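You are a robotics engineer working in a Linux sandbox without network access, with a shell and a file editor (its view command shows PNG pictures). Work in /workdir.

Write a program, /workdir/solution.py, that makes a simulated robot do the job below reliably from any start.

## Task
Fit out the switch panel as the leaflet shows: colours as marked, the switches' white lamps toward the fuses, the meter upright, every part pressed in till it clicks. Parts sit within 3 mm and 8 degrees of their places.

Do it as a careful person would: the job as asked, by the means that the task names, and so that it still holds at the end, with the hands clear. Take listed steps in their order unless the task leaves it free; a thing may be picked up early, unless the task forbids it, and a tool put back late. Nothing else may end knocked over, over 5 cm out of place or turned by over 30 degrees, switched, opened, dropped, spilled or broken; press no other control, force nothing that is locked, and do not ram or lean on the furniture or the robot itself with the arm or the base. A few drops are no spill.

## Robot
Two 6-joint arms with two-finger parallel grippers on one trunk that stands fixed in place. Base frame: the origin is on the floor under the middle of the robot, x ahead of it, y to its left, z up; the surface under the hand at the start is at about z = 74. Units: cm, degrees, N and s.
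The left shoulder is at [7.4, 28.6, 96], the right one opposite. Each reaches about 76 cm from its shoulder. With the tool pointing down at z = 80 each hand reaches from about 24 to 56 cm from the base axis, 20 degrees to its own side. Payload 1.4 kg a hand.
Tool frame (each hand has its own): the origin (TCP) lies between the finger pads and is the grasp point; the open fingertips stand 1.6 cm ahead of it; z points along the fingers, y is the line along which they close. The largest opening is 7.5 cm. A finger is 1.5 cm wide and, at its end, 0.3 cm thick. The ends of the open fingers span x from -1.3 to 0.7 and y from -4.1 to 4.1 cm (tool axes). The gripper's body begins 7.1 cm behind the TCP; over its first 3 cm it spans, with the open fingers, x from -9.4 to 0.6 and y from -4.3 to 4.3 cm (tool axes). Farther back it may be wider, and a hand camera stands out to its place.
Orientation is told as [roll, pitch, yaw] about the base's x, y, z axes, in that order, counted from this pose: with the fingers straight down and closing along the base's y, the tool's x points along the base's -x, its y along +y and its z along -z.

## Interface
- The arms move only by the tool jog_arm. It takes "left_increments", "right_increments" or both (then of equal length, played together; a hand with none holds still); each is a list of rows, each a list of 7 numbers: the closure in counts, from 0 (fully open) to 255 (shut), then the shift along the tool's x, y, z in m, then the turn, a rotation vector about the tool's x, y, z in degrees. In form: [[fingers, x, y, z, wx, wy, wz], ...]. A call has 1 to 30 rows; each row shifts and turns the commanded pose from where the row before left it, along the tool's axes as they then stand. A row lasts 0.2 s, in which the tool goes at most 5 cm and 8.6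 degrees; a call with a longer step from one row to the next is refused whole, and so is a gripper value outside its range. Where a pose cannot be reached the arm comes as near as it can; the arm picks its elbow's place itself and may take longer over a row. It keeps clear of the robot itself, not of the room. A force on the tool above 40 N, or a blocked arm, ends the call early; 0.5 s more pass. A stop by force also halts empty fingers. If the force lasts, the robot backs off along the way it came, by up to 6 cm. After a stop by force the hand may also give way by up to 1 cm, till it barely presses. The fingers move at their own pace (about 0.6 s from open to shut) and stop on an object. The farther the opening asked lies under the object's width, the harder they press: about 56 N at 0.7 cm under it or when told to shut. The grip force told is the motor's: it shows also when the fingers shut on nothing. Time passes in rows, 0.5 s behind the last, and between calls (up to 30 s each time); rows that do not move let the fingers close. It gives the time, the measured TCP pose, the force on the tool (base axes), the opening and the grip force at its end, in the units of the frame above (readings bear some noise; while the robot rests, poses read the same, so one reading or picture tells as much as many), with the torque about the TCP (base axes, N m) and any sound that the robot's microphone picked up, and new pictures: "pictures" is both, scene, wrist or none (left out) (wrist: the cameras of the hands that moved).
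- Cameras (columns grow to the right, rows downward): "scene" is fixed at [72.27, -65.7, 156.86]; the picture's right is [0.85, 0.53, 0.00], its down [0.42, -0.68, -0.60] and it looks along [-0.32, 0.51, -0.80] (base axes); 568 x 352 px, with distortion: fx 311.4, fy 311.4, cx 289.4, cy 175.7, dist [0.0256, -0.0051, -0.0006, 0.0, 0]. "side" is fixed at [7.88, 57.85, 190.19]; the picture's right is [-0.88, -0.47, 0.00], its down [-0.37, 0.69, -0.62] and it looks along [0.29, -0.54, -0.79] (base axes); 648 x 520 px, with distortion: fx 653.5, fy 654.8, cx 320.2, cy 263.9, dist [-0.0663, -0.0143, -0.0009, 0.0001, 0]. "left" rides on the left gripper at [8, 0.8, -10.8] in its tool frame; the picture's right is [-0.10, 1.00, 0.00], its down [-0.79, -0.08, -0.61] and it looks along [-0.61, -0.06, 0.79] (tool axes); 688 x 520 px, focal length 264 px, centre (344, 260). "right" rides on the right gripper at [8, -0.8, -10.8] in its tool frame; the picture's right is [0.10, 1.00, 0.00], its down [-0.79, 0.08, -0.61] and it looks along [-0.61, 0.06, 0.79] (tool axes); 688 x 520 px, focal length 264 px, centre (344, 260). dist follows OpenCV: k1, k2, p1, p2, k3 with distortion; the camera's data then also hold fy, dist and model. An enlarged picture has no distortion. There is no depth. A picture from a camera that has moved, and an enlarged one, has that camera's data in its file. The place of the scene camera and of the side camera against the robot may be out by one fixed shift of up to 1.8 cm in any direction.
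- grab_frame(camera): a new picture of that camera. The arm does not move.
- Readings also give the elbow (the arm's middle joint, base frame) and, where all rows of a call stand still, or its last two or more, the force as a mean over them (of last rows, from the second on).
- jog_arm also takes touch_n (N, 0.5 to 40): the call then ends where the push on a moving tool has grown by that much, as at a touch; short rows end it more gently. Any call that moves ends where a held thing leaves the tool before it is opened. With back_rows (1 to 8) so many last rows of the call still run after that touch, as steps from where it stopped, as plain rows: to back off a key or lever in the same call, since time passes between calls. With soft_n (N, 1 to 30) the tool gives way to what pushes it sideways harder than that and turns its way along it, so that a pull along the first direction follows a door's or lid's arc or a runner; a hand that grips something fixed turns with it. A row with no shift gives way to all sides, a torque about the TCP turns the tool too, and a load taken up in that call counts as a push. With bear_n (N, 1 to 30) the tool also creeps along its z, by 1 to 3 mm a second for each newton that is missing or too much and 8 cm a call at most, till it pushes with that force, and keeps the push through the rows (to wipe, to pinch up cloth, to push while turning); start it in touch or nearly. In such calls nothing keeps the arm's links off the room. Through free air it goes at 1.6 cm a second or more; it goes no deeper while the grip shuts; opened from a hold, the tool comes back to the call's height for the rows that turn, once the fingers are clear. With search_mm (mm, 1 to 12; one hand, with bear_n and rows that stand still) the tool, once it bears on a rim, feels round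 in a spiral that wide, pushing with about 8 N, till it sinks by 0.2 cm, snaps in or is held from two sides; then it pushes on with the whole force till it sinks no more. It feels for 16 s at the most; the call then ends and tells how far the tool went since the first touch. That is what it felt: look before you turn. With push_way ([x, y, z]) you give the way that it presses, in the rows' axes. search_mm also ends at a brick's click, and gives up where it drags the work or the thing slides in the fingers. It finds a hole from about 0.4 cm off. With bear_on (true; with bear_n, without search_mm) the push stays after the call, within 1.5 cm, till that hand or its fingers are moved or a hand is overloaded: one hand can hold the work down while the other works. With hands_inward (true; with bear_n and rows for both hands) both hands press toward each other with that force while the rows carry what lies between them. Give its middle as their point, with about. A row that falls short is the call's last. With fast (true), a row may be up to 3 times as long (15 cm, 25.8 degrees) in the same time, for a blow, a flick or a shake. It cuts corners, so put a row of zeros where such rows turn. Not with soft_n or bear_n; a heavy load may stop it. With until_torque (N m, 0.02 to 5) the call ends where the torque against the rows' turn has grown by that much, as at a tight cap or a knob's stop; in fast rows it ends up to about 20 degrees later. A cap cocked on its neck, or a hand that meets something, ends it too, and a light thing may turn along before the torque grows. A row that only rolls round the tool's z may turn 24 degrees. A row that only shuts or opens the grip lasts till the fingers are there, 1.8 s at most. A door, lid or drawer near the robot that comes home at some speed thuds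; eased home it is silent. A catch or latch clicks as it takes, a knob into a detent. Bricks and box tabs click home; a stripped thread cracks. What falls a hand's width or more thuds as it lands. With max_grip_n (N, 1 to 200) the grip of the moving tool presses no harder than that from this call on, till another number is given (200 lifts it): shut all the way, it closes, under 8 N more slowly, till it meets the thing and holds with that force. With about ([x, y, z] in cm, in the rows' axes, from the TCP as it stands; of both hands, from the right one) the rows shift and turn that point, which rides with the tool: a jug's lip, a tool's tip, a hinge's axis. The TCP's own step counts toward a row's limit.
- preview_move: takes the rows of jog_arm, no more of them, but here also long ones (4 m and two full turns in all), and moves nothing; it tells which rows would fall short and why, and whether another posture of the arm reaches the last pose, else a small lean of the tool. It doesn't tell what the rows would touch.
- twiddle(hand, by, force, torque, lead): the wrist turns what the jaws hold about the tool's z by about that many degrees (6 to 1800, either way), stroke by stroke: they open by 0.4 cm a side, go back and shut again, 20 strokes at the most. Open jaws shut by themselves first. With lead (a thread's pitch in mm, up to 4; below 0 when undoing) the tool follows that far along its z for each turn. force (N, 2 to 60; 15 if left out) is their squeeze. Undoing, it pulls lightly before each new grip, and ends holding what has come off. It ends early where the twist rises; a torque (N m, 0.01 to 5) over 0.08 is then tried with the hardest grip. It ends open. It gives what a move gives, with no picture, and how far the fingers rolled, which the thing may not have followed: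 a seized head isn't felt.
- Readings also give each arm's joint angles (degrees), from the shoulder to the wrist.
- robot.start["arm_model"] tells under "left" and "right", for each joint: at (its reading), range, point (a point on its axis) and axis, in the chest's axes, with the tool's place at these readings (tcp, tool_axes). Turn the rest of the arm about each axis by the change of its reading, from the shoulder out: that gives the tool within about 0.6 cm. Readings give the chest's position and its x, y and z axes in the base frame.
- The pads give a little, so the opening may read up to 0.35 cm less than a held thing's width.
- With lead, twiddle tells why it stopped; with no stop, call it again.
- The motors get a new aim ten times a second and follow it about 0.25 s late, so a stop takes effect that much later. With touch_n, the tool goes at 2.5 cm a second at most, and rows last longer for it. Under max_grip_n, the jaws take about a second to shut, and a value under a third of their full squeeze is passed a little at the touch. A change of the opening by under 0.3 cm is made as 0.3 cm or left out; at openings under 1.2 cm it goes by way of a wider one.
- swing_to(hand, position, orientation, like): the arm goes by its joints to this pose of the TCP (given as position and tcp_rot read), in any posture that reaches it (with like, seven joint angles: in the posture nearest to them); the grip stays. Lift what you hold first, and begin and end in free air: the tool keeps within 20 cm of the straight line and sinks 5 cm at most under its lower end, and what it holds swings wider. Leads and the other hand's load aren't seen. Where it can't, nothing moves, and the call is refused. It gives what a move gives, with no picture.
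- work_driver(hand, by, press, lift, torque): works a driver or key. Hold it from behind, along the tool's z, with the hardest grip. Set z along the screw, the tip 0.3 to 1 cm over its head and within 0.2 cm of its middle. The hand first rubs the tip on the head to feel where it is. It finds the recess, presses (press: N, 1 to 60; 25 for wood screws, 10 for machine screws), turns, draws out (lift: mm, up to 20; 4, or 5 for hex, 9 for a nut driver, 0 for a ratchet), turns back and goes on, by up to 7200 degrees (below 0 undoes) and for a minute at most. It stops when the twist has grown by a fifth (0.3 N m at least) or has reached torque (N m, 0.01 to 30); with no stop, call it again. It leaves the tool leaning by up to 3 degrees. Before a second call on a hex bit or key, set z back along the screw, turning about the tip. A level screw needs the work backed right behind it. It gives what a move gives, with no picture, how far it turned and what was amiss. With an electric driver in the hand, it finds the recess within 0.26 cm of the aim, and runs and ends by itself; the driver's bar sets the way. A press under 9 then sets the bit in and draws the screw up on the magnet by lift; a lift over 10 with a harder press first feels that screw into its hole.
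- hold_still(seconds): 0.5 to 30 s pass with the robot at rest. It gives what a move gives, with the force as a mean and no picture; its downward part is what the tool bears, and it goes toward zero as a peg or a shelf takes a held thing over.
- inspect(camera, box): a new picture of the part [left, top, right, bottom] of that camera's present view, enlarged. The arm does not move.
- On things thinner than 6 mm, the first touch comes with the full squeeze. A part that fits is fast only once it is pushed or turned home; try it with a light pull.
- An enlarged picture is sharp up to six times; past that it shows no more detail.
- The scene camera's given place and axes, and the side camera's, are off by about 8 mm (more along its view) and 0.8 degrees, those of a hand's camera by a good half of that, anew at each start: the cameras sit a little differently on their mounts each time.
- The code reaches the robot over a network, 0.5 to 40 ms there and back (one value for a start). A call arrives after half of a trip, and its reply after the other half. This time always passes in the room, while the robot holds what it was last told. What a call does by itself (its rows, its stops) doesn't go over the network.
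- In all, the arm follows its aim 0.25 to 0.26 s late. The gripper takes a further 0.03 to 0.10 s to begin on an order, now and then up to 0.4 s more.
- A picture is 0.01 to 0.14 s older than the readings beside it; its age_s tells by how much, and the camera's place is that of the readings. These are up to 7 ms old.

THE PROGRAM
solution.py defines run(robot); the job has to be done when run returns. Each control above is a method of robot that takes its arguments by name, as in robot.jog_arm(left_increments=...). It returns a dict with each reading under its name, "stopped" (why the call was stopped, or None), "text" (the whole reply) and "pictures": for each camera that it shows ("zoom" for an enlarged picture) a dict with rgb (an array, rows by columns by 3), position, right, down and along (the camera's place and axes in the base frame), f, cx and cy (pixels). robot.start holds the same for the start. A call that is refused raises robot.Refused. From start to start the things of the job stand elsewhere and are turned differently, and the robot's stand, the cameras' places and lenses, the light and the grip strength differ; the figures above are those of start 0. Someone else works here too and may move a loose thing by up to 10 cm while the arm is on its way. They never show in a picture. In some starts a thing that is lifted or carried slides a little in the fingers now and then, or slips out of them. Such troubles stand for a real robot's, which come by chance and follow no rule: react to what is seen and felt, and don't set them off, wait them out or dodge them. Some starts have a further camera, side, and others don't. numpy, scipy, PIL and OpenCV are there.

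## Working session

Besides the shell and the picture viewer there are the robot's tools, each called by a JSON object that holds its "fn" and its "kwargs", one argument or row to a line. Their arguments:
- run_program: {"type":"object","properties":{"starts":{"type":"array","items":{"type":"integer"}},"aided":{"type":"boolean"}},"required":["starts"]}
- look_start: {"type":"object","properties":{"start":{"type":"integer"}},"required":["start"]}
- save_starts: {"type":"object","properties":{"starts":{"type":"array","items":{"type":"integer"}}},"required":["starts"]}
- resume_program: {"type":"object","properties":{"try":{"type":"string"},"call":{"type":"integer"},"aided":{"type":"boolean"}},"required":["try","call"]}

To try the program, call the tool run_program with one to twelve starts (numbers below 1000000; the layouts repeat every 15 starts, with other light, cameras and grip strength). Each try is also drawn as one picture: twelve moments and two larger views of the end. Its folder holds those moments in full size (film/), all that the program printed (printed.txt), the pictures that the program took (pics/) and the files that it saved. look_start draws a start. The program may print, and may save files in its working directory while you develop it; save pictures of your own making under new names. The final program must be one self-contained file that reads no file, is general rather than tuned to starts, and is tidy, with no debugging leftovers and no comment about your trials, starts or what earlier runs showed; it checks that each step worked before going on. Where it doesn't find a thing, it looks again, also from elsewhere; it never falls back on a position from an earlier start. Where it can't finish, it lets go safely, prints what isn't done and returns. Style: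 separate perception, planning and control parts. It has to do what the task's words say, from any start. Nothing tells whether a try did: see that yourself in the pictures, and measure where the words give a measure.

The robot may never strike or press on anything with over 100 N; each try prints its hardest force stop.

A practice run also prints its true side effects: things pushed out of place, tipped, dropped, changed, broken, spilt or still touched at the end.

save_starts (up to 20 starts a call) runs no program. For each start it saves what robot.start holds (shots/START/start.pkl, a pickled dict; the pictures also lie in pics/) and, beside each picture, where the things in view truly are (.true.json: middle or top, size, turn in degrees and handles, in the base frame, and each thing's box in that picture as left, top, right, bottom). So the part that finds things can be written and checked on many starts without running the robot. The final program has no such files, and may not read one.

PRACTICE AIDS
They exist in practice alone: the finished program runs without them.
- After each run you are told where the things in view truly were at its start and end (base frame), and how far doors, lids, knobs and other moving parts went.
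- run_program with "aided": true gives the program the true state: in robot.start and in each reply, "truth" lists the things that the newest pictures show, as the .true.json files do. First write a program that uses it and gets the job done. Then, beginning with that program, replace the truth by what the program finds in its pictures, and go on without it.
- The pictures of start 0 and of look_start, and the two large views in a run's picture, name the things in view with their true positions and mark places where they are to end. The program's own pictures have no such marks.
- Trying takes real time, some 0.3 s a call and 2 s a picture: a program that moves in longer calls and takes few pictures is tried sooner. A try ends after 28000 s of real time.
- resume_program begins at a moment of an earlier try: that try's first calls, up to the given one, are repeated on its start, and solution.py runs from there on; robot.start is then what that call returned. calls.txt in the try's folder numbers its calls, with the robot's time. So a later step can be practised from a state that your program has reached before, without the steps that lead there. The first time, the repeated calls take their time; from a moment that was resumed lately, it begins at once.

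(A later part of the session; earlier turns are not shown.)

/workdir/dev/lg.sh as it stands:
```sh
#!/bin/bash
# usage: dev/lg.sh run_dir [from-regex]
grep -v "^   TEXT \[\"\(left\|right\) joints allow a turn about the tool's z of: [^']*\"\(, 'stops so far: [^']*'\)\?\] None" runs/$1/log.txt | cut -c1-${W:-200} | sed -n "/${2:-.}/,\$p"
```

```bash
cd /workdir && W=170 dev/lg.sh 034_start64 "RESULT yellow fuse" | sed '/RESULT fuse cover/q' | grep -v "^   f[0-9]* panel\|picked\|put_down" | head -190
```

```text
   -> RESULT yellow fuse done=True proud=0.00 panel[52.09  5.59] -88.0
[2031s c757 r3134 p354] STEP advance fuse cover
   f183 track fuse cover su0.35 sh0.86 in0.9 [-0.02  0.13  1.1  -0.01 -0.01  0.01] 
[2039s c760 r3146 p359] carry fuse cover fetch c7.0 left w2.13 lean41>41 at[71.06 15.84] to[ 28. -12.] tip[ 5.68 -0.23  1.68]
   f184 track fuse cover su0.38 sh0.92 in0.8 [ 0.05  0.13 -0.14 -0.01 -0.78  0.05] 
Setback: a pose is out of reach
[2058s c766 r3163 p360] seek_panel 
[2064s c768 r3168 p360] STEP advance fuse cover
   f186 track fuse cover su0.40 sh0.85 in1.0 [-0.02 -0.14  0.12  0.03 -0.06  0.07] 
[2068s c770 r3181 p365] carry fuse cover fetch c7.1 left w2.13 lean28>28 at[71.11 15.88] to[27.1  35.33] tip[ 6.68 -0.19  0.97]
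   f187 track fuse cover su0.51 sh0.84 in0.8 [-0.19 -0.03 -0.11 -0.1  -0.91 -0.01] 
Setback: a pose is out of reach
[2089s c776 r3200 p366] seek_panel 
[2098s c779 r3208 p366] STEP advance fuse cover
   f189 track fuse cover su0.44 sh0.86 in1.0 [ 0.03 -0.07 -0.09 -0.01 -0.01  0.07] 
[2103s c781 r3218 p372] drag fuse cover c7.8 left [71.12 15.87 76.38] [-7.73  2.07  0.  ] lean44
   f190 track fuse cover su0.15 sh0.85 in1.0 [ 0.08  0.02 -0.06 -0.07  0.02 -0.04] 
   f191 track fuse cover su-0.12 sh0.38 in0.7 [-1.98 -0.17 -4.07 -1.17 -6.49 -0.32] UNSURE
   f192 recog fuse cover su0.21 sh0.83 in0.7 [-0.   -1.    0.04 69.91 15.86 75.02] 
[2146s c794 r3271 p379] STEP advance fuse cover
   f193 track fuse cover su0.47 sh0.80 in1.0 [ 0.07 -0.15  0.31 -0.03 -0.14 -0.29] 
[2156s c796 r3284 p384] carry fuse cover fetch c6.5 left w2.38 lean35>35 at[70.2  15.85] to[28.29 35.38] tip[6.58 0.07 0.9 ]
   f194 track fuse cover su0.59 sh0.90 in0.9 [-0.32 -0.35 -0.15  0.21 -0.17  0.04] 
   reach miss [-0.11 -0.06 -0.23]
   f195 track fuse cover su0.57 sh0.83 in0.9 [-0.07  0.1  -0.2  -0.08  0.01  0.05] 
   f196 track fuse cover su0.57 sh0.85 in0.9 [-0.07 -0.06 -0.35  0.03 -0.03 -0.01] 
   f197 held_ fuse cover su-0.66 sh0.07 in0.8 [ 1.36 -0.16 -0.19  0.01  0.05  0.  ] UNSURE
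   f198 held_ fuse cover su-0.63 sh0.07 in0.8 [ 0.41 -0.05  0.25  0.    0.03 -0.  ] UNSURE
[2218s c819 r3363 p391] STEP advance fuse cover
   f199 track fuse cover su-0.41 sh0.12 in1.0 [0.06 0.89 0.04 0.33 0.03 1.47] UNSURE
   f200 recog fuse cover su0.42 sh0.81 in1.0 [ 0.01 -1.   -0.   27.78 30.45 75.15] 
[2222s c822 r3383 p402] carry fuse cover fetch c2.5 left w2.38 lean12>12 at[27.78 30.45] to[ 28.79 -12.89] tip[-0.5   0.13  1.19]
   f201 track fuse cover su0.53 sh0.90 in1.0 [ 0.06  0.29  0.5  -0.02 -0.12 -0.03] 
   f202 track fuse cover su0.58 sh0.92 in0.9 [ 0.21 -0.13  0.21  0.01 -0.05  0.02] 
   f203 held_ fuse cover su0.41 sh0.83 in0.8 [ 3.79 -0.06  0.82 -0.    0.17  0.05] 
   f204 held_ fuse cover su0.45 sh0.84 in0.8 [ 0.06 -0.02 -0.01  0.    0.   -0.  ] 
[2274s c840 r3436 p406] STEP advance fuse cover
   f205 track fuse cover su0.55 sh0.86 in1.0 [ 0.38  0.25  0.45  0.2  -0.12 -0.03] 
[2274s c841 r3445 p413] carry fuse cover fetch c2.5 left w2.38 lean12>12 at[ 29.14 -12.9 ] to[27.89 34.44] tip[-0.5   0.13  1.19]
   f206 track fuse cover su0.49 sh0.85 in1.0 [ 0.13 -0.13  0.38  0.11 -0.13 -0.01] 
   reach miss [ 0.05  0.13 -0.19]
   f207 track fuse cover su0.54 sh0.88 in0.9 [-0.36 -0.24 -0.69 -0.28 -0.06 -0.02] 
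   f208 track fuse cover su0.52 sh0.87 in0.9 [-0.    0.25 -0.21 -0.09 -0.06  0.05] 
   f209 held_ fuse cover su0.32 sh0.85 in0.8 [ 2.08  0.43  1.26 -0.04  0.29  0.03] 
   f210 held_ fuse cover su0.33 sh0.89 in0.8 [ 0.06 -0.08  0.02  0.    0.    0.01] 
[2333s c864 r3507 p418] STEP advance fuse cover
   f211 track fuse cover su0.45 sh0.93 in1.0 [-0.74  0.21  0.3  -0.06 -0.13  0.07] 
[2333s c865 r3514 p423] carry fuse cover fetch c2.5 left w2.38 lean12>12 at[28.1  34.63] to[ 28.79 -12.89] tip[-0.5   0.12  1.19]
   f212 track fuse cover su0.49 sh0.92 in1.0 [ 0.93  0.09  0.77 -0.01 -0.12 -0.04] 
   f213 track fuse cover su0.59 sh0.96 in0.9 [ 0.92 -0.22  0.18  0.03 -0.04  0.04] 
   f214 held_ fuse cover su0.42 sh0.88 in0.8 [ 3.9   0.07  0.69 -0.01  0.16  0.05] 
   f215 held_ fuse cover su0.42 sh0.92 in0.8 [ 0.7  -0.17 -0.88  0.28 -0.11  0.02] 
[2383s c884 r3574 p428] STEP advance fuse cover
   f216 track fuse cover su0.53 sh0.63 in1.0 [ 0.05 -0.08  0.56 -0.21 -0.11 -0.1 ] UNSURE
   f217 recog fuse cover su0.52 sh0.78 in1.0 [ -0.02  -1.     0.    28.78 -13.32  75.09] 
[2383s c886 r3607 p446] carry fuse cover fetch c2.5 left w2.38 lean12>12 at[ 28.78 -13.32] to[27.89 34.44] tip[-0.5   0.13  1.19]
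   f218 track fuse cover su0.53 sh0.81 in1.0 [ 0.2  -0.12  0.41  0.11 -0.09  0.02] 
   f219 track fuse cover su0.53 sh0.84 in0.9 [-0.02 -0.18 -0.12  0.08 -0.11  0.  ] 
   f220 track fuse cover su0.56 sh0.87 in0.9 [ 0.02 -0.07 -0.45 -0.05 -0.04  0.03] 
   f221 held_ fuse cover su0.35 sh0.84 in0.8 [ 2.39  0.3   1.39 -0.02  0.31  0.04] 
   f222 held_ fuse cover su0.44 sh0.94 in0.8 [ 1.85 -0.09 -0.32 -0.01 -0.05  0.02] 
[2451s c908 r3687 p452] STEP advance fuse cover
   f223 track fuse cover su0.55 sh0.91 in1.0 [ 0.28  0.34  0.51 -0.09 -0.11 -0.03] 
[2451s c909 r3694 p458] carry fuse cover fetch c2.5 left w2.38 lean12>12 at[28.18 34.52] to[ 28.78 -12.9 ] tip[-0.51  0.13  1.2 ]
   f224 track fuse cover su0.52 sh0.91 in1.0 [ 0.17  0.17  0.53 -0.04 -0.12 -0.06] 
   f225 track fuse cover su0.58 sh0.92 in0.9 [ 0.32 -0.2   0.12  0.05 -0.06  0.06] 
   f226 held_ fuse cover su0.41 sh0.86 in0.8 [ 3.84  0.27  0.58 -0.01  0.15  0.05] 
   f227 held_ fuse cover su0.43 sh0.79 in0.8 [ 0.05 -0.08  0.01  0.   -0.   -0.  ] 
[2498s c927 r3767 p461] STEP advance fuse cover
   f228 track fuse cover su0.55 sh0.84 in1.0 [ 0.28  0.09  0.45  0.11 -0.12 -0.06] 
[2498s c928 r3777 p469] carry fuse cover fetch c2.5 left w2.38 lean12>12 at[ 28.99 -12.82] to[27.88 34.44] tip[-0.51  0.13  1.2 ]
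   f229 track fuse cover su0.51 sh0.82 in1.0 [ 0.2   0.07  0.48 -0.04 -0.1   0.01] 
   f230 track fuse cover su0.55 sh0.85 in0.9 [ 0.08 -0.13 -0.18 -0.   -0.07  0.05] 
   f231 track fuse cover su0.54 sh0.86 in0.9 [ 0.04  0.02 -0.26  0.   -0.04  0.  ] 
   f232 held_ fuse cover su0.33 sh0.92 in0.8 [ 2.04  0.25  1.4  -0.02  0.22  0.03] 
   f233 held_ fuse cover su0.36 sh0.92 in0.8 [ 0.03 -0.08 -0.01  0.01  0.    0.01] 
[2558s c951 r3863 p474] STEP advance fuse cover
   f234 track fuse cover su0.49 sh0.93 in1.0 [-0.9  -0.05  0.29 -0.05 -0.12  0.01] 
[2558s c952 r3870 p480] carry fuse cover fetch c2.5 left w2.38 lean12>12 at[27.82 34.48] to[ 28.79 -12.89] tip[-0.5   0.12  1.2 ]
   f235 track fuse cover su0.52 sh0.88 in1.0 [ 0.92  0.09  0.64  0.01 -0.11  0.01] 
   f236 track fuse cover su0.57 sh0.81 in0.9 [ 0.51 -0.17  0.24 -0.01 -0.01  0.01] 
   f237 held_ fuse cover su0.30 sh0.88 in0.8 [1.77 0.03 1.23 0.01 0.14 0.04] 
   f238 held_ fuse cover su0.37 sh0.84 in0.8 [ 0.03 -0.04 -0.05 -0.    0.   -0.01] 
[2605s c970 r3943 p484] STEP advance fuse cover
   f239 track fuse cover su0.46 sh0.88 in1.0 [-0.18  0.17  0.37 -0.01 -0.1  -0.08] 
[2605s c971 r3951 p491] carry fuse cover fetch c2.5 left w2.38 lean12>12 at[ 28.93 -12.86] to[27.88 34.44] tip[-0.5   0.12  1.19]
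   f240 track fuse cover su0.42 sh0.91 in1.0 [-0.76  0.24  0.67  0.2  -0.08  0.02] 
   reach miss [-0.05  0.13 -0.17]
   f241 track fuse cover su0.53 sh0.89 in0.9 [ 0.34 -0.41 -0.75 -0.24 -0.1   0.01] 
   f242 track fuse cover su0.54 sh0.90 in0.9 [ 0.85  0.16 -0.2   0.28 -0.03 -0.02] 
   f243 held_ fuse cover su0.39 sh0.82 in0.8 [3.9  0.41 0.41 0.01 0.12 0.05] 
   f244 held_ fuse cover su0.46 sh0.96 in0.8 [ 0.66 -0.    0.35 -0.29  0.05 -0.  ] 
[2668s c995 r4041 p497] STEP advance fuse cover
   f245 track fuse cover su0.52 sh0.90 in1.0 [ 0.67  0.27  0.64 -0.06 -0.11 -0.14] 
[2668s c996 r4049 p503] carry fuse cover fetch c2.5 left w2.38 lean12>12 at[28.04 34.37] to[ 28.78 -12.9 ] tip[-0.51  0.13  1.2 ]
   f246 track fuse cover su0.56 sh0.90 in1.0 [ 0.13  0.    0.43 -0.02 -0.1  -0.01] 
   f247 track fuse cover su0.59 sh0.90 in0.9 [ 0.29 -0.08  0.06  0.01 -0.06  0.05] 
   f248 held_ fuse cover su0.32 sh0.89 in0.8 [1.83 0.05 1.02 0.01 0.17 0.04] 
   f249 held_ fuse cover su0.40 sh0.85 in0.8 [ 0.   -0.04 -0.03  0.    0.   -0.01] 
[2718s c1015 r4121 p507] STEP advance fuse cover
   f250 track fuse cover su0.49 sh0.92 in1.0 [-1.04  0.21  0.34  0.29 -0.12 -0.05] 
[2718s c1016 r4131 p514] carry fuse cover fetch c2.5 left w2.38 lean12>12 at[ 29.18 -12.84] to[27.88 34.43] tip[-0.51  0.12  1.2 ]
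   f251 track fuse cover su0.35 sh0.90 in1.0 [-0.97  0.03  0.75  0.02 -0.09  0.03] 
   f252 track fuse cover su0.51 sh0.86 in0.9 [ 0.32 -0.25 -0.34 -0.29 -0.11 -0.02] 
   f253 track fuse cover su0.54 sh0.82 in0.9 [ 0.76  0.07 -0.15  0.01 -0.01 -0.01] 
   f254 held_ fuse cover su0.29 sh0.91 in0.8 [0.3  0.01 0.08 0.01 0.01 0.03] 
   f255 held_ fuse cover su0.34 sh0.94 in0.8 [ 0.08 -0.07 -0.02  0.01  0.01  0.01] 
[2777s c1039 r4211 p519] STEP advance fuse cover
   f256 track fuse cover su0.48 sh0.91 in1.0 [ 0.48 -0.11  0.23 -0.1  -0.11  0.02] 
[2777s c1040 r4217 p524] carry fuse cover fetch c2.5 left w2.38 lean12>12 at[28.08 34.64] to[ 28.78 -12.9 ] tip[-0.51  0.12  1.2 ]
   f257 track fuse cover su0.38 sh0.92 in1.0 [-0.9   0.09  0.76  0.03 -0.11 -0.06] 
   f258 track fuse cover su0.58 sh0.95 in0.9 [ 0.9  -0.16  0.17 -0.01 -0.06  0.04] 
   f259 held_ fuse cover su0.42 sh0.87 in0.8 [ 3.77  0.13  0.79 -0.01  0.16  0.05] 
   f260 held_ fuse cover su0.40 sh0.84 in0.8 [-0.16 -0.08 -0.03 -0.01 -0.01 -0.02] 
[2825s c1059 r4287 p528] STEP advance fuse cover
   f261 track fuse cover su0.45 sh0.64 in1.0 [-0.21 -0.02  1.07 -0.   -0.1  -0.22] UNSURE
   f262 recognise none ['fuse cover'] [ 28.1  -12.08  75.05]
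   f263 track fuse cover su0.50 sh0.90 in1.0 [-0.19 -0.11  0.47  0.04  0.06 -0.21] 
[2842s c1063 r4325 p547] carry fuse cover fetch c2.5 left w2.38 lean12>12 at[ 29.06 -13.1 ] to[27.88 34.44] tip[-0.5   0.12  1.2 ]
   f264 track fuse cover su0.47 sh0.91 in1.0 [-0.92  0.13  0.52  0.23 -0.09  0.01] 
   f265 track fuse cover su0.55 sh0.88 in0.9 [ 0.38 -0.4  -0.83 -0.24 -0.09  0.02] 
   f266 track fuse cover su0.50 sh0.83 in0.9 [ 0.78  0.2  -0.07  0.02 -0.05 -0.  ] 
   f267 held_ fuse cover su0.32 sh0.94 in0.8 [ 1.87  0.34  1.33 -0.01  0.21  0.04] 
   f268 held_ fuse cover su0.35 sh0.95 in0.8 [ 0.04 -0.07  0.02  0.01  0.    0.01] 
[2903s c1087 r4407 p552] STEP advance fuse cover
   f269 track fuse cover su0.45 sh0.94 in1.0 [-0.2   0.16  0.38 -0.05 -0.11  0.03] 
[2903s c1088 r4414 p558] carry fuse cover fetch c2.5 left w2.38 lean12>12 at[27.94 34.62] to[ 28.78 -12.89] tip[-0.51  0.12  1.2 ]
   f270 track fuse cover su0.56 sh0.92 in1.0 [ 0.82  0.12  0.64 -0.06 -0.1  -0.02] 
   f271 track fuse cover su0.60 sh0.96 in0.9 [ 0.86 -0.17  0.2   0.05 -0.04  0.02] 
   f272 held_ fuse cover su0.41 sh0.89 in0.8 [ 3.86  0.05  0.74 -0.05  0.17  0.05] 
   f273 held_ fuse cover su0.42 sh0.82 in0.8 [ 0.05 -0.03  0.02 -0.   -0.   -0.01] 
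[2949s c1106 r4472 p561] STEP advance fuse cover
   f274 track fuse cover su0.50 sh0.82 in1.0 [ 0.89  0.57  0.98 -0.02 -0.09 -0.1 ] 
[2949s c1107 r4480 p569] carry fuse cover fetch c2.5 left w2.38 lean12>12 at[ 29.02 -13.11] to[26.08 34.72] tip[-0.51  0.13  1.2 ]
   f275 track fuse cover su0.58 sh0.83 in1.0 [ 0.23 -0.16  0.45 -0.03 -0.09  0.02] 
   f276 track fuse cover su0.53 sh0.82 in0.9 [ 0.19 -0.18 -0.48  0.11 -0.1  -0.01] 
   f277 track fuse cover su0.53 sh0.87 in0.9 [ 0.09  0.18 -0.07 -0.17 -0.03  0.01] 
   f278 held_ fuse cover su0.29 sh0.92 in0.8 [0.31 0.07 0.07 0.01 0.01 0.03] 
   f279 held_ fuse cover su0.28 sh0.93 in0.8 [ 0.24 -0.08  0.04  0.01  0.01  0.01] 
[3008s c1130 r4541 p573] STEP advance fuse cover
   f280 track fuse cover su0.45 sh0.86 in1.0 [ 0.07  0.09  0.03  0.05 -0.16 -0.07] 
[3008s c1131 r4555 p579] carry fuse cover fetch c2.5 left w2.38 lean4>4 at[26.31 34.55] to[ 28.78 -12.9 ] tip[-0.05  0.26  1.2 ]
   f281 track fuse cover su0.18 sh0.86 in1.0 [ 0.29 -0.01 -0.75  0.06 -0.04  0.13] 
   f282 track fuse cover su0.31 sh0.79 in1.0 [ 0.41 -0.14 -0.03 -0.08 -0.06  0.02] 
   f283 held_ fuse cover su0.24 sh0.71 in0.8 [ 6.92 -0.39  3.42 -0.02 -0.58  0.05] 
   f284 held_ fuse cover su0.19 sh0.71 in0.8 [ 0.29 -0.04 -0.23  0.13  0.06 -0.  ] 
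[3069s c1151 r4627 p585] STEP advance fuse cover
   f285 track fuse cover su0.51 sh0.92 in1.0 [ 0.18  0.05 -0.39 -0.03 -0.04 -0.26] 
[3069s c1152 r4634 p591] carry fuse cover fetch c2.5 left w2.38 lean12>12 at[ 29.07 -13.24] to[27.86 34.42] tip[-0.52  0.13  1.2 ]
   f286 track fuse cover su0.58 sh0.82 in1.0 [ 0.31  0.01  0.36 -0.01 -0.12 -0.04] 
   f287 track fuse cover su0.54 sh0.82 in0.9 [ 0.03 -0.22 -0.05 -0.01 -0.08  0.01] 
   f288 track fuse cover su0.55 sh0.88 in0.9 [ 0.03  0.1  -0.12 -0.07 -0.    0.  ] 
   f289 held_ fuse cover su0.33 sh0.91 in0.8 [ 0.17 -0.27  0.08  0.02  0.01  0.02] 
   f290 held_ fuse cover su0.37 sh0.89 in0.8 [-0.07  0.03 -0.05  0.01  0.01  0.01] 
[3130s c1175 r4699 p596] STEP advance fuse cover
   f291 track fuse cover su0.45 sh0.91 in1.0 [-0.09 -0.13  0.09 -0.02 -0.17  0.02] 
[3130s c1176 r4705 p601] carry fuse cover fetch c2.5 left w2.38 lean12>12 at[28.29 34.55] to[ 28.77 -12.91] tip[-0.52  0.13  1.2 ]
   f292 track fuse cover su0.57 sh0.90 in1.0 [ 0.3   0.22  0.49 -0.06 -0.11 -0.03] 
   f293 track fuse cover su0.58 sh0.93 in0.9 [ 0.28  0.03  0.16  0.02 -0.04 -0.01] 
   f294 held_ fuse cover su0.30 sh0.90 in0.8 [ 0.35  0.57  0.04 -0.    0.01  0.03] 
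   f295 held_ fuse cover su0.39 sh0.84 in0.8 [-0.17 -0.32 -0.03  0.03  0.   -0.  ] 
[3177s c1194 r4758 p605] STEP advance fuse cover
   f296 track fuse cover su0.54 sh0.88 in1.0 [-0.24 -0.1   0.14 -0.03 -0.16 -0.08] 
[3177s c1195 r4770 p611] carry fuse cover fetch c2.5 left w2.38 lean12>12 at[ 28.86 -13.06] to[27.87 34.43] tip[-0.51  0.13  1.2 ]
   f297 track fuse cover su0.57 sh0.84 in1.0 [ 0.11  0.12  0.38 -0.01 -0.09  0.02] 
   f298 track fuse cover su0.54 sh0.63 in0.9 [-1.02 -0.3  -0.19  0.12 -0.07 -0.02] UNSURE
   f299 held_ fuse cover su0.31 sh0.89 in0.8 [0.63 0.28 1.16 0.09 0.   0.02] 
   f300 held_ fuse cover su0.33 sh0.83 in0.8 [-0.17 -0.11 -0.07  0.01  0.    0.01] 
[3226s c1214 r4827 p615] STEP advance fuse cover
   f301 track fuse cover su0.53 sh0.94 in1.0 [-0.2  -0.22  0.14 -0.09 -0.14 -0.  ] 
[3226s c1215 r4833 p620] carry fuse cover fetch c2.5 left w2.38 lean12>12 at[28.13 34.54] to[ 28.78 -12.9 ] tip[-0.51  0.13  1.2 ]
   f302 track fuse cover su0.58 sh0.92 in1.0 [ 0.26 -0.01  0.48  0.01 -0.12  0.01] 
   f303 track fuse cover su0.58 sh0.92 in0.9 [ 0.25 -0.16  0.11  0.01 -0.06  0.05] 
   f304 held_ fuse cover su0.29 sh0.89 in0.8 [ 0.28 -0.09  0.07  0.02  0.01  0.02] 
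   f305 held_ fuse cover su0.40 sh0.85 in0.8 [ 0.15 -0.09  0.02  0.02  0.01  0.01] 
[3273s c1233 r4893 p624] STEP advance fuse cover
   f306 track fuse cover su0.40 sh0.91 in1.0 [-0.36  0.02  0.13  0.   -0.16 -0.03] 
[3273s c1234 r4904 p631] carry fuse cover fetch c2.5 left w2.38 lean12>12 at[ 28.81 -13.02] to[27.87 34.43] tip[-0.51  0.13  1.2 ]
   f307 track fuse cover su0.49 sh0.83 in1.0 [ 0.11  0.04  0.32 -0.06 -0.11  0.  ] 
   f308 track fuse cover su0.55 sh0.88 in0.9 [ 0.2   0.02  0.02 -0.06 -0.07  0.05] 
   f309 held_ fuse cover su0.28 sh0.90 in0.8 [ 0.28 -0.14  0.1   0.02  0.01  0.02] 
   f310 held_ fuse cover su0.33 sh0.91 in0.8 [-0.04  0.01 -0.01  0.01  0.    0.  ] 
   -> RESULT fuse cover done=False proud=9.00 panel[51.5   5.84] -88.1
```

```bash
cd /workdir && cat src/g3_transfers.py
```

```text
# =============================================================================================
# Planning: from where a part lies to its place, by way of the table where one grasp won't do
# =============================================================================================

CARRY_COST = 0.8        # that of one more carry, however easy
COVER_SLANT = 7         # degrees by which the cover may lean on its way in, to be within reach
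SIGNS = np.array([[1, 1], [1, -1], [-1, 1], [-1, -1]])


class Scene:
    """What is known of the bench: the panel, the parts in it and beside it, and the other things."""

    def __init__(self):
        self.panel = None
        self.loose = {}         # kind: pose
        self.fitted = {}        # kind: pose in the panel's frame
        self.lost = {}          # kind: the place where it was last
        self.others = {}        # shape: pose
        self.surveyed = False

    def bodies(self, without=None):
        """The obstacles. Till the survey is done, all the bench counts, and more of it far out."""
        if not self.surveyed:
            far = 66 if self.panel is None else self.panel[0, 3] + 14
            return [Body.box([20, -90, 0], [99, 90, TABLE + 6]),
                    Body.box([far, -90, 0], [99, 90, TABLE + 29])]
        return self.known_bodies(without)

    def furniture(self, shapes):
        poses = {PANEL: self.panel, **self.others}
        return [Body(poses[shape], solid.planes, solid.vertices)
                for shape in shapes if shape in poses for solid in shape.solids]

    def part_bodies(self, without=None):
        parts = {**self.loose, **{kind: self.panel @ T for kind, T in self.fitted.items()}}
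        return [Body(T, kind.hull, kind.corners) for kind, T in parts.items() if kind is not without]

    def known_bodies(self, without=None):
        return self.furniture({PANEL, LEAFLET, WOODEN_BLOCK} - {without}) + self.part_bodies(without)

    def blinds(self, without=None):
        return [body.planes for body in self.known_bodies(without)]

    def part_blinds(self):
        return [body.planes for body in self.part_bodies()]

    def print_blinds(self):
        """The leaflet, and the coloured marks on the panel: they are not to be taken for parts."""
        return ([body.planes for body in self.furniture([LEAFLET])]
                + [moved_planes(self.panel, prism.planes) for prism in PANEL.prisms if prism.colour in TINTS])

    def without(self, kinds):
        """The scene with these loose parts gone."""
        other = copy.copy(self)
        other.loose = {kind: T for kind, T in self.loose.items() if kind not in kinds}
        return other

    def tops(self):
        """The level tops, besides the table, on which a part may lie: height and body."""
        things = [(PANEL, self.panel)] + [item for item in self.others.items() if item[0] is WOODEN_BLOCK]
        return [(T[2, 3] + solid.top, moved_planes(T, solid.planes))
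                for shape, T in things for solid in shape.solids]

    def by_turn_of(self, kind):
        """The scene as it will be when the parts before this one are in the panel."""
        earlier = PARTS[:PARTS.index(kind)]
        later = self.without(earlier)
        later.fitted = {other: other.seat for other in earlier}
        return later


class Transfer:
    """One carry: the hand, its pose on the part, and the part's pose before and after.

    Its purpose is to "fit" the part, to "turn" it over or round, or only to "fetch" it nearer.
    Its cost counts the risks of the whole way beyond those from the best place on the table.
    """

    def __init__(self, purpose, hand, grasps, number, start, goal, cost):
        self.purpose, self.hand, self.start, self.goal, self.cost = purpose, hand, start, goal, cost
        self.grasp = grasps.poses[number]
        self.width, self.opening = grasps.widths[number], grasps.openings[number]


def tilt_of(tool):
    return angle_between(tool[..., :3, 2], -EZ)


def tool_costs(chain, bodies, tools, openings, margin=2.0, least=0.01):
    """The cost of having the tool at each pose with each of its openings; inf if impossible."""
    room, costs = Room(chain, bodies, WIDEST), np.full(len(tools), np.inf)
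    q = chain.joints_for(tools)
    spare = joint_margin(q)
    reached = np.nonzero(spare > margin)[0]
    for chunk in np.array_split(reached, len(reached) // 300 + 1) if len(reached) else ():
        hand = carried(tools[chunk], hand_balls(openings[chunk]).reshape(len(chunk), -1, 4))
        height = height_of(hand)
        gap = np.minimum(gap_to(bodies, hand, far=0.8), room.arm_gap(chain.frames(q[chunk])) - 1)
        posture = (ramp(spare[chunk], 25, 2) + 1.5 * ramp(spare[chunk], 9, 1) ** 2
                   + 0.5 * (tilt_of(tools[chunk]) / 45) ** 2)
        crowding = cramped(np.minimum(height, gap)) + 2.5 * ramp(gap, 0.8, 0) ** 2
        costs[chunk] = np.where(np.minimum(height, gap) > least, crowding + posture, np.inf)
    return costs


def hold_costs(chain, bodies, grasps, poses, **options):
    """For each pose of the part and each grasp, the cost of holding it so."""
    balls = carried(grasps.poses, hand_balls(grasps.openings))
    costs = np.full((len(poses), len(balls)), np.inf)
    place, grasp = np.nonzero([(balls[..., :3] @ T[2, :3] + T[2, 3] - balls[..., 3]).min(axis=1) > TABLE - 0.2
                               for T in poses])
    costs[place, grasp] = tool_costs(chain, bodies, poses[place] @ grasps.poses[grasp],
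                                     np.c_[grasps.openings, grasps.widths][grasp], **options)
    return costs


def blind_costs(chain, bodies, tools, point):
    """The cost of the camera not seeing a point from these poses of the tool."""
    eyes = apply(tools, chain.mount[:3, 3])
    return 1.5 * np.any([ray_entry(body.planes, point, eyes) < 1 for body in bodies], axis=0)


def doubt_costs(chain, kind, doubts, grasps):
    """The cost of having the tool at these poses on a part, for being like tries that failed."""
    costs = np.zeros(len(grasps))
    for hand, grasp in doubts:
        if hand == chain.hand:
            traces = np.einsum("gij,tij->gt", grasps[:, :3, :3], (kind.turns @ grasp)[:, :3, :3])
            costs += 1.2 * ramp(traces.max(axis=1), 2.7, 2.95)
    return costs


def pick_costs(chain, bodies, kind, grasps, poses, margin=2.0):
    """For each pose of the part and each grasp, the cost of picking it up so."""
    costs = hold_costs(chain, bodies, grasps, poses, margin=margin) + grasps.costs
    for row, T in zip(costs, poses):
        possible, middle = np.isfinite(row), apply(T, kind.shape.centre)
        row[possible] += blind_costs(chain, bodies, T @ grasps.poses[possible], middle + 0.2 * EZ)
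    return costs


def insertion_costs(chain, bodies, kind, grasps, mouth):
    """For each grasp, the cost of putting the part into its place with it."""
    def costs(poses, **options):
        return hold_costs(chain, bodies, grasps, mouth @ np.array(poses), **options)

    plain = costs([shift(1.5 * EZ), HELD], margin=5).sum(axis=0)
    if kind.over:
        slanted = [shift(height * EZ) @ turn(EX, COVER_SLANT) for height in (1.5, -0.6)]
        plain = np.minimum(plain, costs(slanted, margin=5).sum(axis=0) + 0.5)
    tilted = np.sort(costs([Entry(kind, signs).swept for signs in SIGNS]), axis=0)[:2]
    eye_heights = apply(grasps.poses, chain.mount[:3, 3])[:, 2]
    off_centre = np.abs(apply(grasps.poses, TIP)[:, 0])
    return (plain + np.minimum(tilted, 6).mean(axis=0) + 2 * ramp(eye_heights, 1, -3)
            + 2.5 * ramp(off_centre, 2.5, 8))


def free_spots(chains, bodies, radius):
    """Places to set a part down: one before each arm, and one between them."""
    feet = [chain.base[:3, 3] for chain in chains]
    offsets = np.array(list(itertools.product(range(-9, 17), range(-14, 15), [0])), float)
    spots = []
    for foot in [*feet, np.mean(feet, axis=0)]:
        places = np.array([foot[0] + 31, 0.9 * foot[1], TABLE]) + offsets
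        space = gap_to(bodies, np.c_[places + 0.4 * EZ, np.full(len(places), radius)][:, None])
        best = np.argmax(space - 0.2 * np.linalg.norm(offsets, axis=1) - 99 * (space < 1))
        if space[best] >= 1:
            spots.append(places[best])
    return spots


def next_transfer(chains, scene, kind, doubts=(), staged=False):
    """The first carry of the cheapest way to the part's place, or None if there is no way.

    A part with a mark goes in only from an upright stand, where the mark was in plain sight.
    doubts are the hands, and their poses on the part, of earlier tries that failed. A staged way
    leads by a free spot on the table in any case.
    """
    grasps, bodies, mouth = Grasps.of(kind), scene.bodies(without=kind), scene.panel @ kind.mouth
    starts = scene.loose[kind] @ kind.turns
    stages = np.array([shift(spot) @ turn(EZ, yaw) @ rest
                       for spot in free_spots(chains, bodies, kind.shape.radius)
                       for rest in kind.steady for yaw in range(0, 360, 18)]).reshape(-1, 4, 4)
    puts = np.concatenate([hold_costs(chain, bodies, grasps, stages) for chain in chains], axis=1)
    firsts = np.concatenate([pick_costs(chain, bodies, kind, grasps, starts) for chain in chains], axis=1)
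    takes = np.r_[firsts, puts + np.tile(grasps.costs, len(chains))] + CARRY_COST
    takes += np.concatenate([doubt_costs(chain, kind, doubts, grasps.poses) for chain in chains])
    direct = takes + np.concatenate([insertion_costs(chain, bodies, kind, grasps, mouth) for chain in chains])
    if kind.marked:
        direct[np.r_[starts, stages][:, 2, 2] < 0.9] = np.inf
    if staged:
        direct[:len(starts)] = np.inf
    remaining = direct[len(starts):].min(axis=1)
    for _ in range(3):
        onward = puts + remaining[:, None]
        totals = np.minimum(direct, takes + onward.min(axis=0, initial=np.inf))
        remaining = totals[len(starts):].min(axis=1)
    start, way = np.unravel_index(totals[:len(starts)].argmin(), firsts.shape)
    if not np.isfinite(totals[start, way]):
        return None
    final = direct[start, way] == totals[start, way]
    arm, number = divmod(way, len(grasps.poses))
    return Transfer("fit" if final else "turn", chains[arm].hand, grasps, number, starts[start],
                    mouth if final else stages[onward[:, way].argmin()],
                    totals[start, way] - remaining.min(initial=totals[start, way]))


def fetching_transfer(chains, scene, kind, doubts=()):
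    """A carry that only brings the part to a free spot, or None."""
    start, bodies = scene.loose[kind], scene.bodies(without=kind)
    foot = np.r_[apply(start, kind.shape.centre)[:2], foot_of(kind, start)]
    goals = np.array([shift(spot) @ turn(EZ, yaw) @ shift(-foot) @ start for yaw in range(0, 360, 20)
                      for spot in free_spots(chains, bodies, kind.shape.radius + 1)
                      if np.linalg.norm(spot - foot) > 4]).reshape(-1, 4, 4)
    transfers = []
    for chain in chains if len(goals) else ():
        grasps = AskewGrasps(kind, start, lambda tools: joint_margin(chain.joints_for(tools)) > 1)
        costs = (pick_costs(chain, bodies, kind, grasps, start[None], margin=1)[0]
                 + doubt_costs(chain, kind, doubts, grasps.poses))
        for k in np.argsort(costs)[:5]:
            openings = np.full(len(goals), grasps.openings[k])
            totals = costs[k] + tool_costs(chain, bodies, goals @ grasps.poses[k], openings)
            transfers.append(Transfer("fetch", chain.hand, grasps, k, start, goals[totals.argmin()],
                                      totals.min() + 3 * CARRY_COST))
    return cheapest(transfers)


def cost_of(move):
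    return move.cost if move else np.inf


def cheapest(moves):
    return min((move for move in moves if np.isfinite(cost_of(move))), key=cost_of, default=None)


class Grip:
    """A part in a hand: its pose in the tool's frame, and the opening that lets it go."""

    def __init__(self, kind, T, width, opening):
        self.kind, self.pose, self.width, self.opening = kind, T, width, opening

    def tools(self, part_poses):
        return part_poses @ inv(self.pose)

    def costs(self, chain, bodies, part_poses):
        """The cost of holding the part at each of these poses; a slight brush is allowed for."""
        openings = np.tile([self.width, self.opening], (len(part_poses), 1))
        return tool_costs(chain, bodies, self.tools(part_poses), openings, margin=1, least=-0.2)


def resting_goal(chains, chain, scene, grip, wanted=None):
    """Where to set down a part as it now sits in the hand: as wanted if that can be done."""
    kind, bodies = grip.kind, scene.bodies()
    spots = free_spots(chains, bodies, kind.shape.radius)
    goals = np.array([shift(spot) @ turn(EZ, yaw) @ rest
                      for rest in kind.rests for spot in spots for yaw in range(0, 360, 18)])
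    costs = 3 + np.repeat(3 * (np.arange(len(kind.rests)) >= len(kind.steady)), len(spots) * 20)
    if wanted is not None:
        goals, costs = np.r_[[wanted], goals], np.r_[0, costs - (goals[:, 2, :3] @ wanted[2, :3] > 0.99)]
    tips = np.array([0, 6, -6, 14, -14, 25, -25])
    tools = grip.tools(goals)
    goals = np.concatenate([tools @ about(TIP, turn(EY, tip)) @ grip.pose for tip in tips])
    lowest = np.minimum(apply(goals, kind.corners)[..., 2].min(axis=1) - TABLE,
                        height_of(carried(grip.tools(goals), hand_balls(grip.width))))
    goals = shift(np.outer(-lowest, EZ)) @ goals
    drops = apply(goals, kind.corners)[..., 2].min(axis=1) - TABLE
    costs = np.add.outer(np.abs(tips) / 6, costs).ravel() + 4 * drops + grip.costs(chain, bodies, goals)
    return goals[np.argmin(costs)] if np.isfinite(costs.min(initial=np.inf)) else None


class Entry:
    """A way into a hole or over the rail, in the frame of its mouth.

    The part is tilted so that one corner leads; that corner is set down inside the hole and swept
    into the hole's own corner, and there the part is righted and lowered.
    """

    def __init__(self, kind, signs, slant=np.eye(4), depth=0.75):
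        way = np.r_[signs, 0.0]
        lead = np.array([0.5, 0.2] if kind.over else [0.22, 0.22])
        slopes = np.minimum(np.degrees(lead / kind.plug), 9) * signs
        self.tilt = about(way * [*kind.plug / 2, 0], pose(rot([-slopes[1], slopes[0], 0])))
        self.way = -way if kind.over else way
        self.first = shift(-self.way * [*np.minimum(kind.plug / 2, 0.3), 0]) @ self.tilt
        self.swept = shift(0.15 * self.way - (lead[0] + 0.03) * EZ) @ self.tilt
        self.slant, self.last = slant, slant @ shift(-depth * EZ)


def entries(chain, bodies, grip, mouth):
    """The possible ways in for a part as it sits in the hand, the easiest first."""
    kind = grip.kind
    slants = [np.eye(4)] + [turn(axis, angle) for axis in (EX, EY) for angle in (-3, 3)]
    slants += [turn(EX, COVER_SLANT)] * kind.over
    ends = list(itertools.product(slants, (0.75, 0.6, 0.45)))
    costs = grip.costs(chain, bodies, np.array([mouth @ slant @ shift(-depth * EZ) for slant, depth in ends]))
    costs += [0.3 * (slant is not slants[0]) + 0.75 - depth for slant, depth in ends]
    ways = [Entry(kind, signs, *ends[np.argmin(costs)]) for signs in SIGNS]
    costs = costs.min() + grip.costs(chain, bodies, np.array([mouth @ way.swept for way in ways]))
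    return [ways[k] for k in np.argsort(costs) if np.isfinite(costs[k])]
```

```bash
cd /workdir && cat src/g4_touches.py src/g2_grasps.py
```

```text
# =============================================================================================
# Planning: pressing and dragging with the shut fingers
# =============================================================================================

STIFFNESS = np.radians([80, 80, 80, 10, 10, 10.0])       # N m a degree, of each joint's motor
MOST_BEND, MOST_BEND_IN_ALL = 9.0, 11.8                 # degrees; more counts as a blocked arm


class Touch:
    """A hand, the point that its fingertips touch, and the tool's pose from there.

    A drag has a way to go; a press has the strength that the arm can keep up in this stance.
    """

    def __init__(self, hand, point, stance, opening=0.0, way=None, strength=None, cost=0.0):
        self.hand, self.point, self.stance, self.opening = hand, point, stance, opening
        self.way, self.strength, self.cost = way, strength, cost


def stances(count, steepest, rolled):
    """Random poses of the hand in which its fingertips bear on the origin; level unless rolled."""
    yaws, leans, rolls = np.random.default_rng(0).uniform(0, [360, steepest, 360], (count, 3)).T
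    rolls = rolls if rolled else 180 * (rolls > 180)
    R = (turn(EZ, yaws) @ turn(EY, leans) @ turn(EZ, rolls) @ pose(TOOL_DOWN))[:, :3, :3]
    weights = np.exp(-(R[:, 2] @ (FINGERTIP_CORNERS - TIP).T) / 0.06)
    lowest = weights @ FINGERTIP_CORNERS / weights.sum(axis=1, keepdims=True)
    return pose(R) @ shift(-lowest if rolled else -(lowest + TIP) / 2)


def torques(chain, q, point, force):
    """The joints' torques for a force with which the tool pushes at a point."""
    return np.asarray(force, float) @ jacobian(chain.frames(q), point)[..., 3:, :] / 100


def top_of(kind, T):
    """Where a finger from above meets the part, over the middle of its main body."""
    middle = apply(T, (kind.shape if kind.flat else kind).solids[0].vertices.mean(axis=0))
    share = min(ray_entry(moved_planes(T, solid.planes), middle + 10 * EZ, middle[None])[0]
                for solid in kind.solids)
    return middle + 10 * (1 - share) * EZ


def gripping_stances(panel, bite):
    """Poses of the hand in which its jaws, closing along the panel, reach so far below the origin."""
    R = (pose(panel[:3, :3]) @ turn(EX, np.arange(-36, 43, 1.5))[:, None] @ turn(EZ, np.array([90, 270]))
         @ pose(TOOL_DOWN)).reshape(-1, 4, 4) @ shift(bite / 2 * EZ - TIP)
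    return shift(np.outer(-bite - apply(R, FINGERTIP_CORNERS)[..., 2].min(axis=1), EZ)) @ R


def pressing_touch(chains, scene, kind):
    """The way to press a part home in which the arm is strongest and least apt to slip, or None."""
    point, bodies = top_of(kind, scene.panel @ scene.fitted[kind]), scene.bodies(without=kind)
    if kind.bite:
        choices, opening = gripping_stances(scene.panel, kind.bite), np.ptp(kind.corners[:, 0]) + 2 * JAW_ROOM
    else:
        choices, opening = stances(4000, 42, rolled=False), kind.hollow
    along = np.abs(choices[:, :3, 0] @ scene.panel[:3, 0]) * (kind.plug[1] < 1.5)
    best, lowest = None, np.inf
    for chain in chains:
        q = chain.joints_for(shift(point) @ choices)
        bends = np.abs(torques(chain, q, point, -EZ)) / STIFFNESS
        strengths = np.minimum(MOST_BEND / bends.max(axis=1),
                               MOST_BEND_IN_ALL / np.linalg.norm(bends, axis=1))
        costs = np.where(joint_margin(q) > 4, 150 / strengths + along ** 2, np.inf)
        kept = np.argsort(costs)[:300]
        openings = np.full(len(kept), opening)
        costs = costs[kept] + sum(tool_costs(chain, bodies, shift(place) @ choices[kept], openings, 4)
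                                  for place in (point + EZ, top_of(kind, scene.panel @ kind.seat))) / 2
        if costs.min() < lowest:
            k, lowest = kept[costs.argmin()], costs.min()
            best = Touch(chain.hand, point, choices[k], opening, strength=min(strengths[k], 30))
    return best


def dragging_ways(chains, bodies, kind, start):
    """The free straight ways to drag a part, the first being none, and the cost of gripping it after each."""
    point, feet = top_of(kind, start), np.array([chain.base[:3, 3] for chain in chains])
    ways = np.array([[0, 0, 0]] + [length * rot(angle * EZ) @ EX for length in (2.5, 5, 8, 12, 17)
                                   for angle in range(0, 360, 15)])
    rim = np.c_[apply(start, kind.corners), np.zeros(len(kind.corners))]
    gaps = gap_to(bodies, carried(shift(np.linspace(0, ways, 20)), rim))
    free = np.all(gaps >= np.minimum(0.8, gaps[0] - 0.05), axis=0)
    ways = ways[free & (point[0] + ways[:, 0] > min(point[0] - 1, 30))]
    grasps = AskewGrasps(kind, start, lambda tools: np.arange(len(tools)) < 1500)
    picks = np.hstack([pick_costs(chain, bodies, kind, grasps, shift(ways) @ start) for chain in chains])
    distances = np.linalg.norm((point + ways)[:, None, :2] - feet[:, :2], axis=2).min(axis=1)
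    costs = np.minimum(np.sort(picks, axis=1)[:, :4].T, 9 + 0.2 * np.maximum(distances - 58, 0)).mean(axis=0)
    return ways, costs + 0.06 * np.linalg.norm(ways, axis=1)


def dragging_touch(chains, scene, kind, doubts=()):
    """A way to drag a part over the table by its top toward where it can be gripped, or None."""
    start, bodies = scene.loose[kind], scene.bodies(without=kind)
    if not on_table(kind, start):
        return None
    point = top_of(kind, start)
    ways, costs = dragging_ways(chains, bodies, kind, start)
    tippiness = 2 * (point[2] - TABLE) / np.sort(kind.shape.high - kind.shape.low)[1]
    costs += tippiness + 4 * CARRY_COST
    choices, options, best = stances(12000, 66, rolled=True), [], None
    if kind.flat:       # shut fingertips in line with the blades could wedge between them
        choices = choices[np.abs(choices[:, :3, 1] @ start[:3, 0]) < 0.85]
    for chain in chains:
        tools = shift(point) @ choices
        first = (tool_costs(chain, bodies, tools, np.zeros(len(tools)), margin=1)
                 + blind_costs(chain, bodies, tools, point)
                 + doubt_costs(chain, kind, doubts, inv(start) @ tools))
        usable = np.argsort(first)[:min(np.isfinite(first).sum(), 600)]
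        options.append((chain, usable[::len(usable) // 100 + 1], first))
    for k in np.argsort(costs):
        if costs[k] > costs[0] - 0.5 or costs[k] + 2 > cost_of(best):
            break
        path = shift(point + np.linspace(0, ways[k], int(np.linalg.norm(ways[k]) / 2) + 2))
        for chain, usable, first in options:
            tools = (path[:, None] @ choices[usable]).reshape(-1, 4, 4)
            along = tool_costs(chain, bodies, tools, np.zeros(len(tools)), margin=1).reshape(len(path), -1)
            risks = np.maximum(along.max(axis=0), first[usable])
            best = cheapest([best] + [Touch(chain.hand, point, choices[n], way=ways[k], cost=costs[k] + risk)
                                      for n, risk in zip(usable, risks)])
    return best


def next_move(chains, scene, kind, doubts=(), staged=False):
    """The least risky carry or drag that takes a loose part on toward its place, or None."""
    best = next_transfer(chains, scene, kind, doubts, staged)
    for plan, least_cost in ((fetching_transfer, 4.5), (dragging_touch, 7.5)):
        if cost_of(best) > least_cost:
            best = cheapest([best, plan(chains, scene, kind, doubts)])
    return best


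def neighbours(scene, kind):
    """The other loose parts that lie close to this one, the nearest first."""
    skin = np.c_[apply(scene.loose[kind], kind.skin), np.zeros(len(kind.skin))]
    gaps = {other: gap_to([Body(T, other.hull, other.corners)], skin, far=16)
            for other, T in scene.loose.items() if other is not kind}
    return sorted((other for other in gaps if gaps[other] < 16), key=gaps.get)


def in_the_way(chains, scene, kind, cost):
    """A neighbour that is worth moving first, as the part is so costly to take; or None."""
    movable = [other for other in neighbours(scene, kind)[:3]
               if cost_of(next_move(chains, scene, other, staged=True)) < cost]
    for count in range(len(movable)):
        if cost_of(next_move(chains, scene.without(movable[:count + 1]), kind)) < cost - 2:
            return movable[count]
    return None


def shut_in(chains, scene, kind):
    """Whether a loose part lies so close to the panel that the parts before it would bar the way to it."""
    if kind not in scene.loose:
        return False
    x, y, _ = apply(inv(scene.panel) @ scene.loose[kind], kind.shape.centre)
    if abs(x) > 24 or y < -9:
        return False
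    later = cost_of(next_move(chains, scene.by_turn_of(kind), kind))
    return later > 4.5 and later > cost_of(next_move(chains, scene, kind, staged=True)) + 1
# =============================================================================================
# Planning: grasps
# =============================================================================================

PAD = Prism("black", [[0.6, -0.3], [0.6, 1.58], [-0.48, 1.58], [-1.87, -0.3]], 0, 1).planes[:4]
PAD_DOUBT = np.array([0.25, 0.25, 0.45, 0.25])      # how far beyond each edge it may catch a flange
JAW_ROOM = 0.6          # how far each finger stands off a part before it is gripped
HELD = turn(EX, -3) @ shift(-0.75 * EZ)     # a part's pose in its hole by the time it is let go


def profile(kind, axis):
    """Cells that cover the part as seen along an axis, and where it begins and ends at each."""
    shape = kind.shape
    lines = [[0.0] if along else np.linspace(low, high, 2 * int(max((high - low) / 0.13, 12)) + 1)[1::2]
             for along, low, high in zip(axis, shape.low, shape.high)]
    cells = np.array(list(itertools.product(*lines)))
    low, high = (side * 1e4 * (1 - np.min([ray_entry(solid.planes, side * 1e4 * axis, cells)
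                                           for solid in kind.solids], axis=0)) for side in (-1, 1))
    area = np.prod([line[1] - line[0] for line in lines if len(line) > 1])
    inside = np.isfinite(low)
    return cells[inside], low[inside], high[inside], area


def pinches(kind, axis):
    """For each way of turning the hand about the axis: tool poses on the part, widths and flaws."""
    cells, low, high, area = profile(kind, axis)
    lines = [[0.0] if along else np.linspace(first - 0.3, last + 0.3, 15)
             for along, first, last in zip(axis, kind.shape.low, kind.shape.high)]
    tips = np.array(list(itertools.product(*lines)))
    for side, angle in itertools.product((1, -1), np.arange(0, 360, 6 if kind.shape.radius > 2.7 else 3)):
        R = rot(angle * axis) @ align(EY, side * axis)
        normals = R[:, ::2] @ PAD[:, :2].T
        edges = tips @ normals - PAD[:, :2] @ TIP[::2] - PAD[:, 3]
        outside = (cells @ normals).T[:, None].astype(np.float32) - edges.T[..., None].astype(np.float32)
        width = np.where(np.all(outside < PAD_DOUBT[:, None, None], axis=0), high - low, 0).max(axis=1)
        touched = (outside.max(axis=0) < -0.06) & (high - low > width[:, None] - 0.03)
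        count = touched.sum(axis=1)
        good = count * area > 0.1
        touched, count = touched[good], count[good, None]
        middle = touched @ (cells + np.outer(low + high, axis) / 2) / count
        poses = pose(R, tips[good] + np.outer(middle @ axis, axis) - R @ TIP)
        flaws = (1.5 * ramp(np.sqrt(count[:, 0] * area), 0.9, 0.3)
                 + 0.1 * np.linalg.norm(middle - kind.shape.centre, axis=1))
        for stretch in np.unique(np.round(middle[:, 0] / 5)):
            chosen = np.round(middle[:, 0] / 5) == stretch
            yield poses[chosen], width[good][chosen], flaws[chosen]


class Grasps:
    """The useful grasps of a kind of part: the tool's pose on it, the width, the opening, a cost."""

    known = {}

    def __init__(self, kind):
        floors = np.array([T[2] for T in kind.rests + [shift(PANEL_HEIGHT * EZ) @ kind.mouth @ HELD,
                                                      shift(-0.25 * EZ) @ HELD]])
        pairs = [(i, j) for i in range(len(kind.rests)) for j in [*range(len(kind.steady)), -1]]
        rows = []
        for axis in kind.jaws:
            opening = (kind.shape.high - kind.shape.low) @ axis + 2 * JAW_ROOM
            balls = hand_balls(opening)
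            for poses, widths, flaws in pinches(kind, axis):
                placed = carried(poses, balls)
                heights = placed[..., :3] @ floors[:, :3].T + floors[:, 3] - placed[..., 3:]
                heights[:, np.linalg.norm(balls[:, :3] - TIP, axis=1) > 6, -1] = np.inf
                heights = heights.min(axis=1)
                costs = np.where(heights > 0.02, cramped(heights), np.inf)
                costs[:, -1] += costs[:, -2]
                totals = np.array([flaws + costs[:, i] + costs[:, j] for i, j in pairs])
                for k in set(totals.argmin(axis=1)[np.isfinite(totals.min(axis=1))]):
                    rows.append((poses[k], widths[k], opening, flaws[k]))
        self.poses, self.widths, self.openings, self.costs = map(np.array, zip(*rows))

    @classmethod
    def of(cls, kind):
        key = kind.shape.vertices.tobytes()
        if key not in cls.known:
            cls.known[key] = cls(kind)
        return cls.known[key]


def cramped(gap):
    """The cost of leaving only this gap."""
    return np.maximum(0.4 - gap, 0) + 4 * np.maximum(-gap, 0)


class AskewGrasps:
    """Like Grasps, but at random angles to a part as it lies: enough to fetch it from a bad place."""

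    def __init__(self, kind, start, usable):
        random = np.random.default_rng(0)
        inside = random.uniform(kind.shape.low, kind.shape.high, (1200, 3))
        speck = np.prod(kind.shape.high - kind.shape.low) / len(inside)
        filled = np.any([depth_in(solid.planes, inside) > 0 for solid in kind.solids], axis=0)
        inside = apply(start, inside[filled])
        cant = np.interp(np.ptp(inside[:, 2]), [0.5, 2.4], [3, 18])
        yaws, cants, leans = random.uniform([0, -cant, -54], [360, cant, 38], (60000, 3)).T
        tools = (shift(random.choice(inside, len(yaws))) @ turn(EZ, yaws) @ turn(EX, cants) @ turn(EY, -leans)
                 @ pose(TOOL_DOWN) @ shift(0.6 * EZ - TIP))
        across = np.abs(tools[:, :3, 1] @ start[:3, :3])
        spans = (kind.shape.high - kind.shape.low)[across.argmax(axis=1)]
        skews = np.degrees(np.arccos(across.max(axis=1))) / (50 if kind.flat else 38)
        kept = np.nonzero((spans < 5.5) & (skews < 1) & usable(tools))[0][:4000]
        tools, spans, skews = tools[kept], spans[kept], skews[kept]

        def between(grown):
            local = apply(inv(tools), inside)
            covered = (local[..., ::2] @ PAD[:3, :2].T + PAD[:3, 3]).max(axis=-1) < grown
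            return (covered, np.where(covered, local[..., 1], 9).min(axis=1),
                    np.where(covered, local[..., 1], -9).max(axis=1))

        _, low, high = between(0.4)
        openings = np.clip(high - low + 2 * JAW_ROOM, 0, WIDEST)
        tools = tools @ shift(np.outer(low + high, EY) / 2)
        lowest = carried(tools, hand_balls(openings)) @ [0, 0, 1, -1] - foot_of(kind, start)
        tools = shift(np.outer(np.maximum(0.08 - lowest.min(axis=-1), 0), EZ)) @ tools
        covered, low, high = between(-0.08)
        areas = covered.sum(axis=1) * speck / spans
        middles = covered @ inside / np.maximum(covered.sum(axis=1), 1)[:, None]
        offs = np.linalg.norm((middles - apply(start, kind.shape.centre))[:, :2], axis=1) / kind.shape.radius
        costs = 1.5 * ramp(np.sqrt(areas), 0.9, 0.3) + 2 * skews ** 2 + 1.5 * offs
        good = (areas > 0.15) & (high - low > 0.75 * spans) & (high - low < openings - JAW_ROOM)
        self.poses, self.widths = inv(start) @ tools[good], spans[good]
        self.openings, self.costs = openings[good], costs[good]
```

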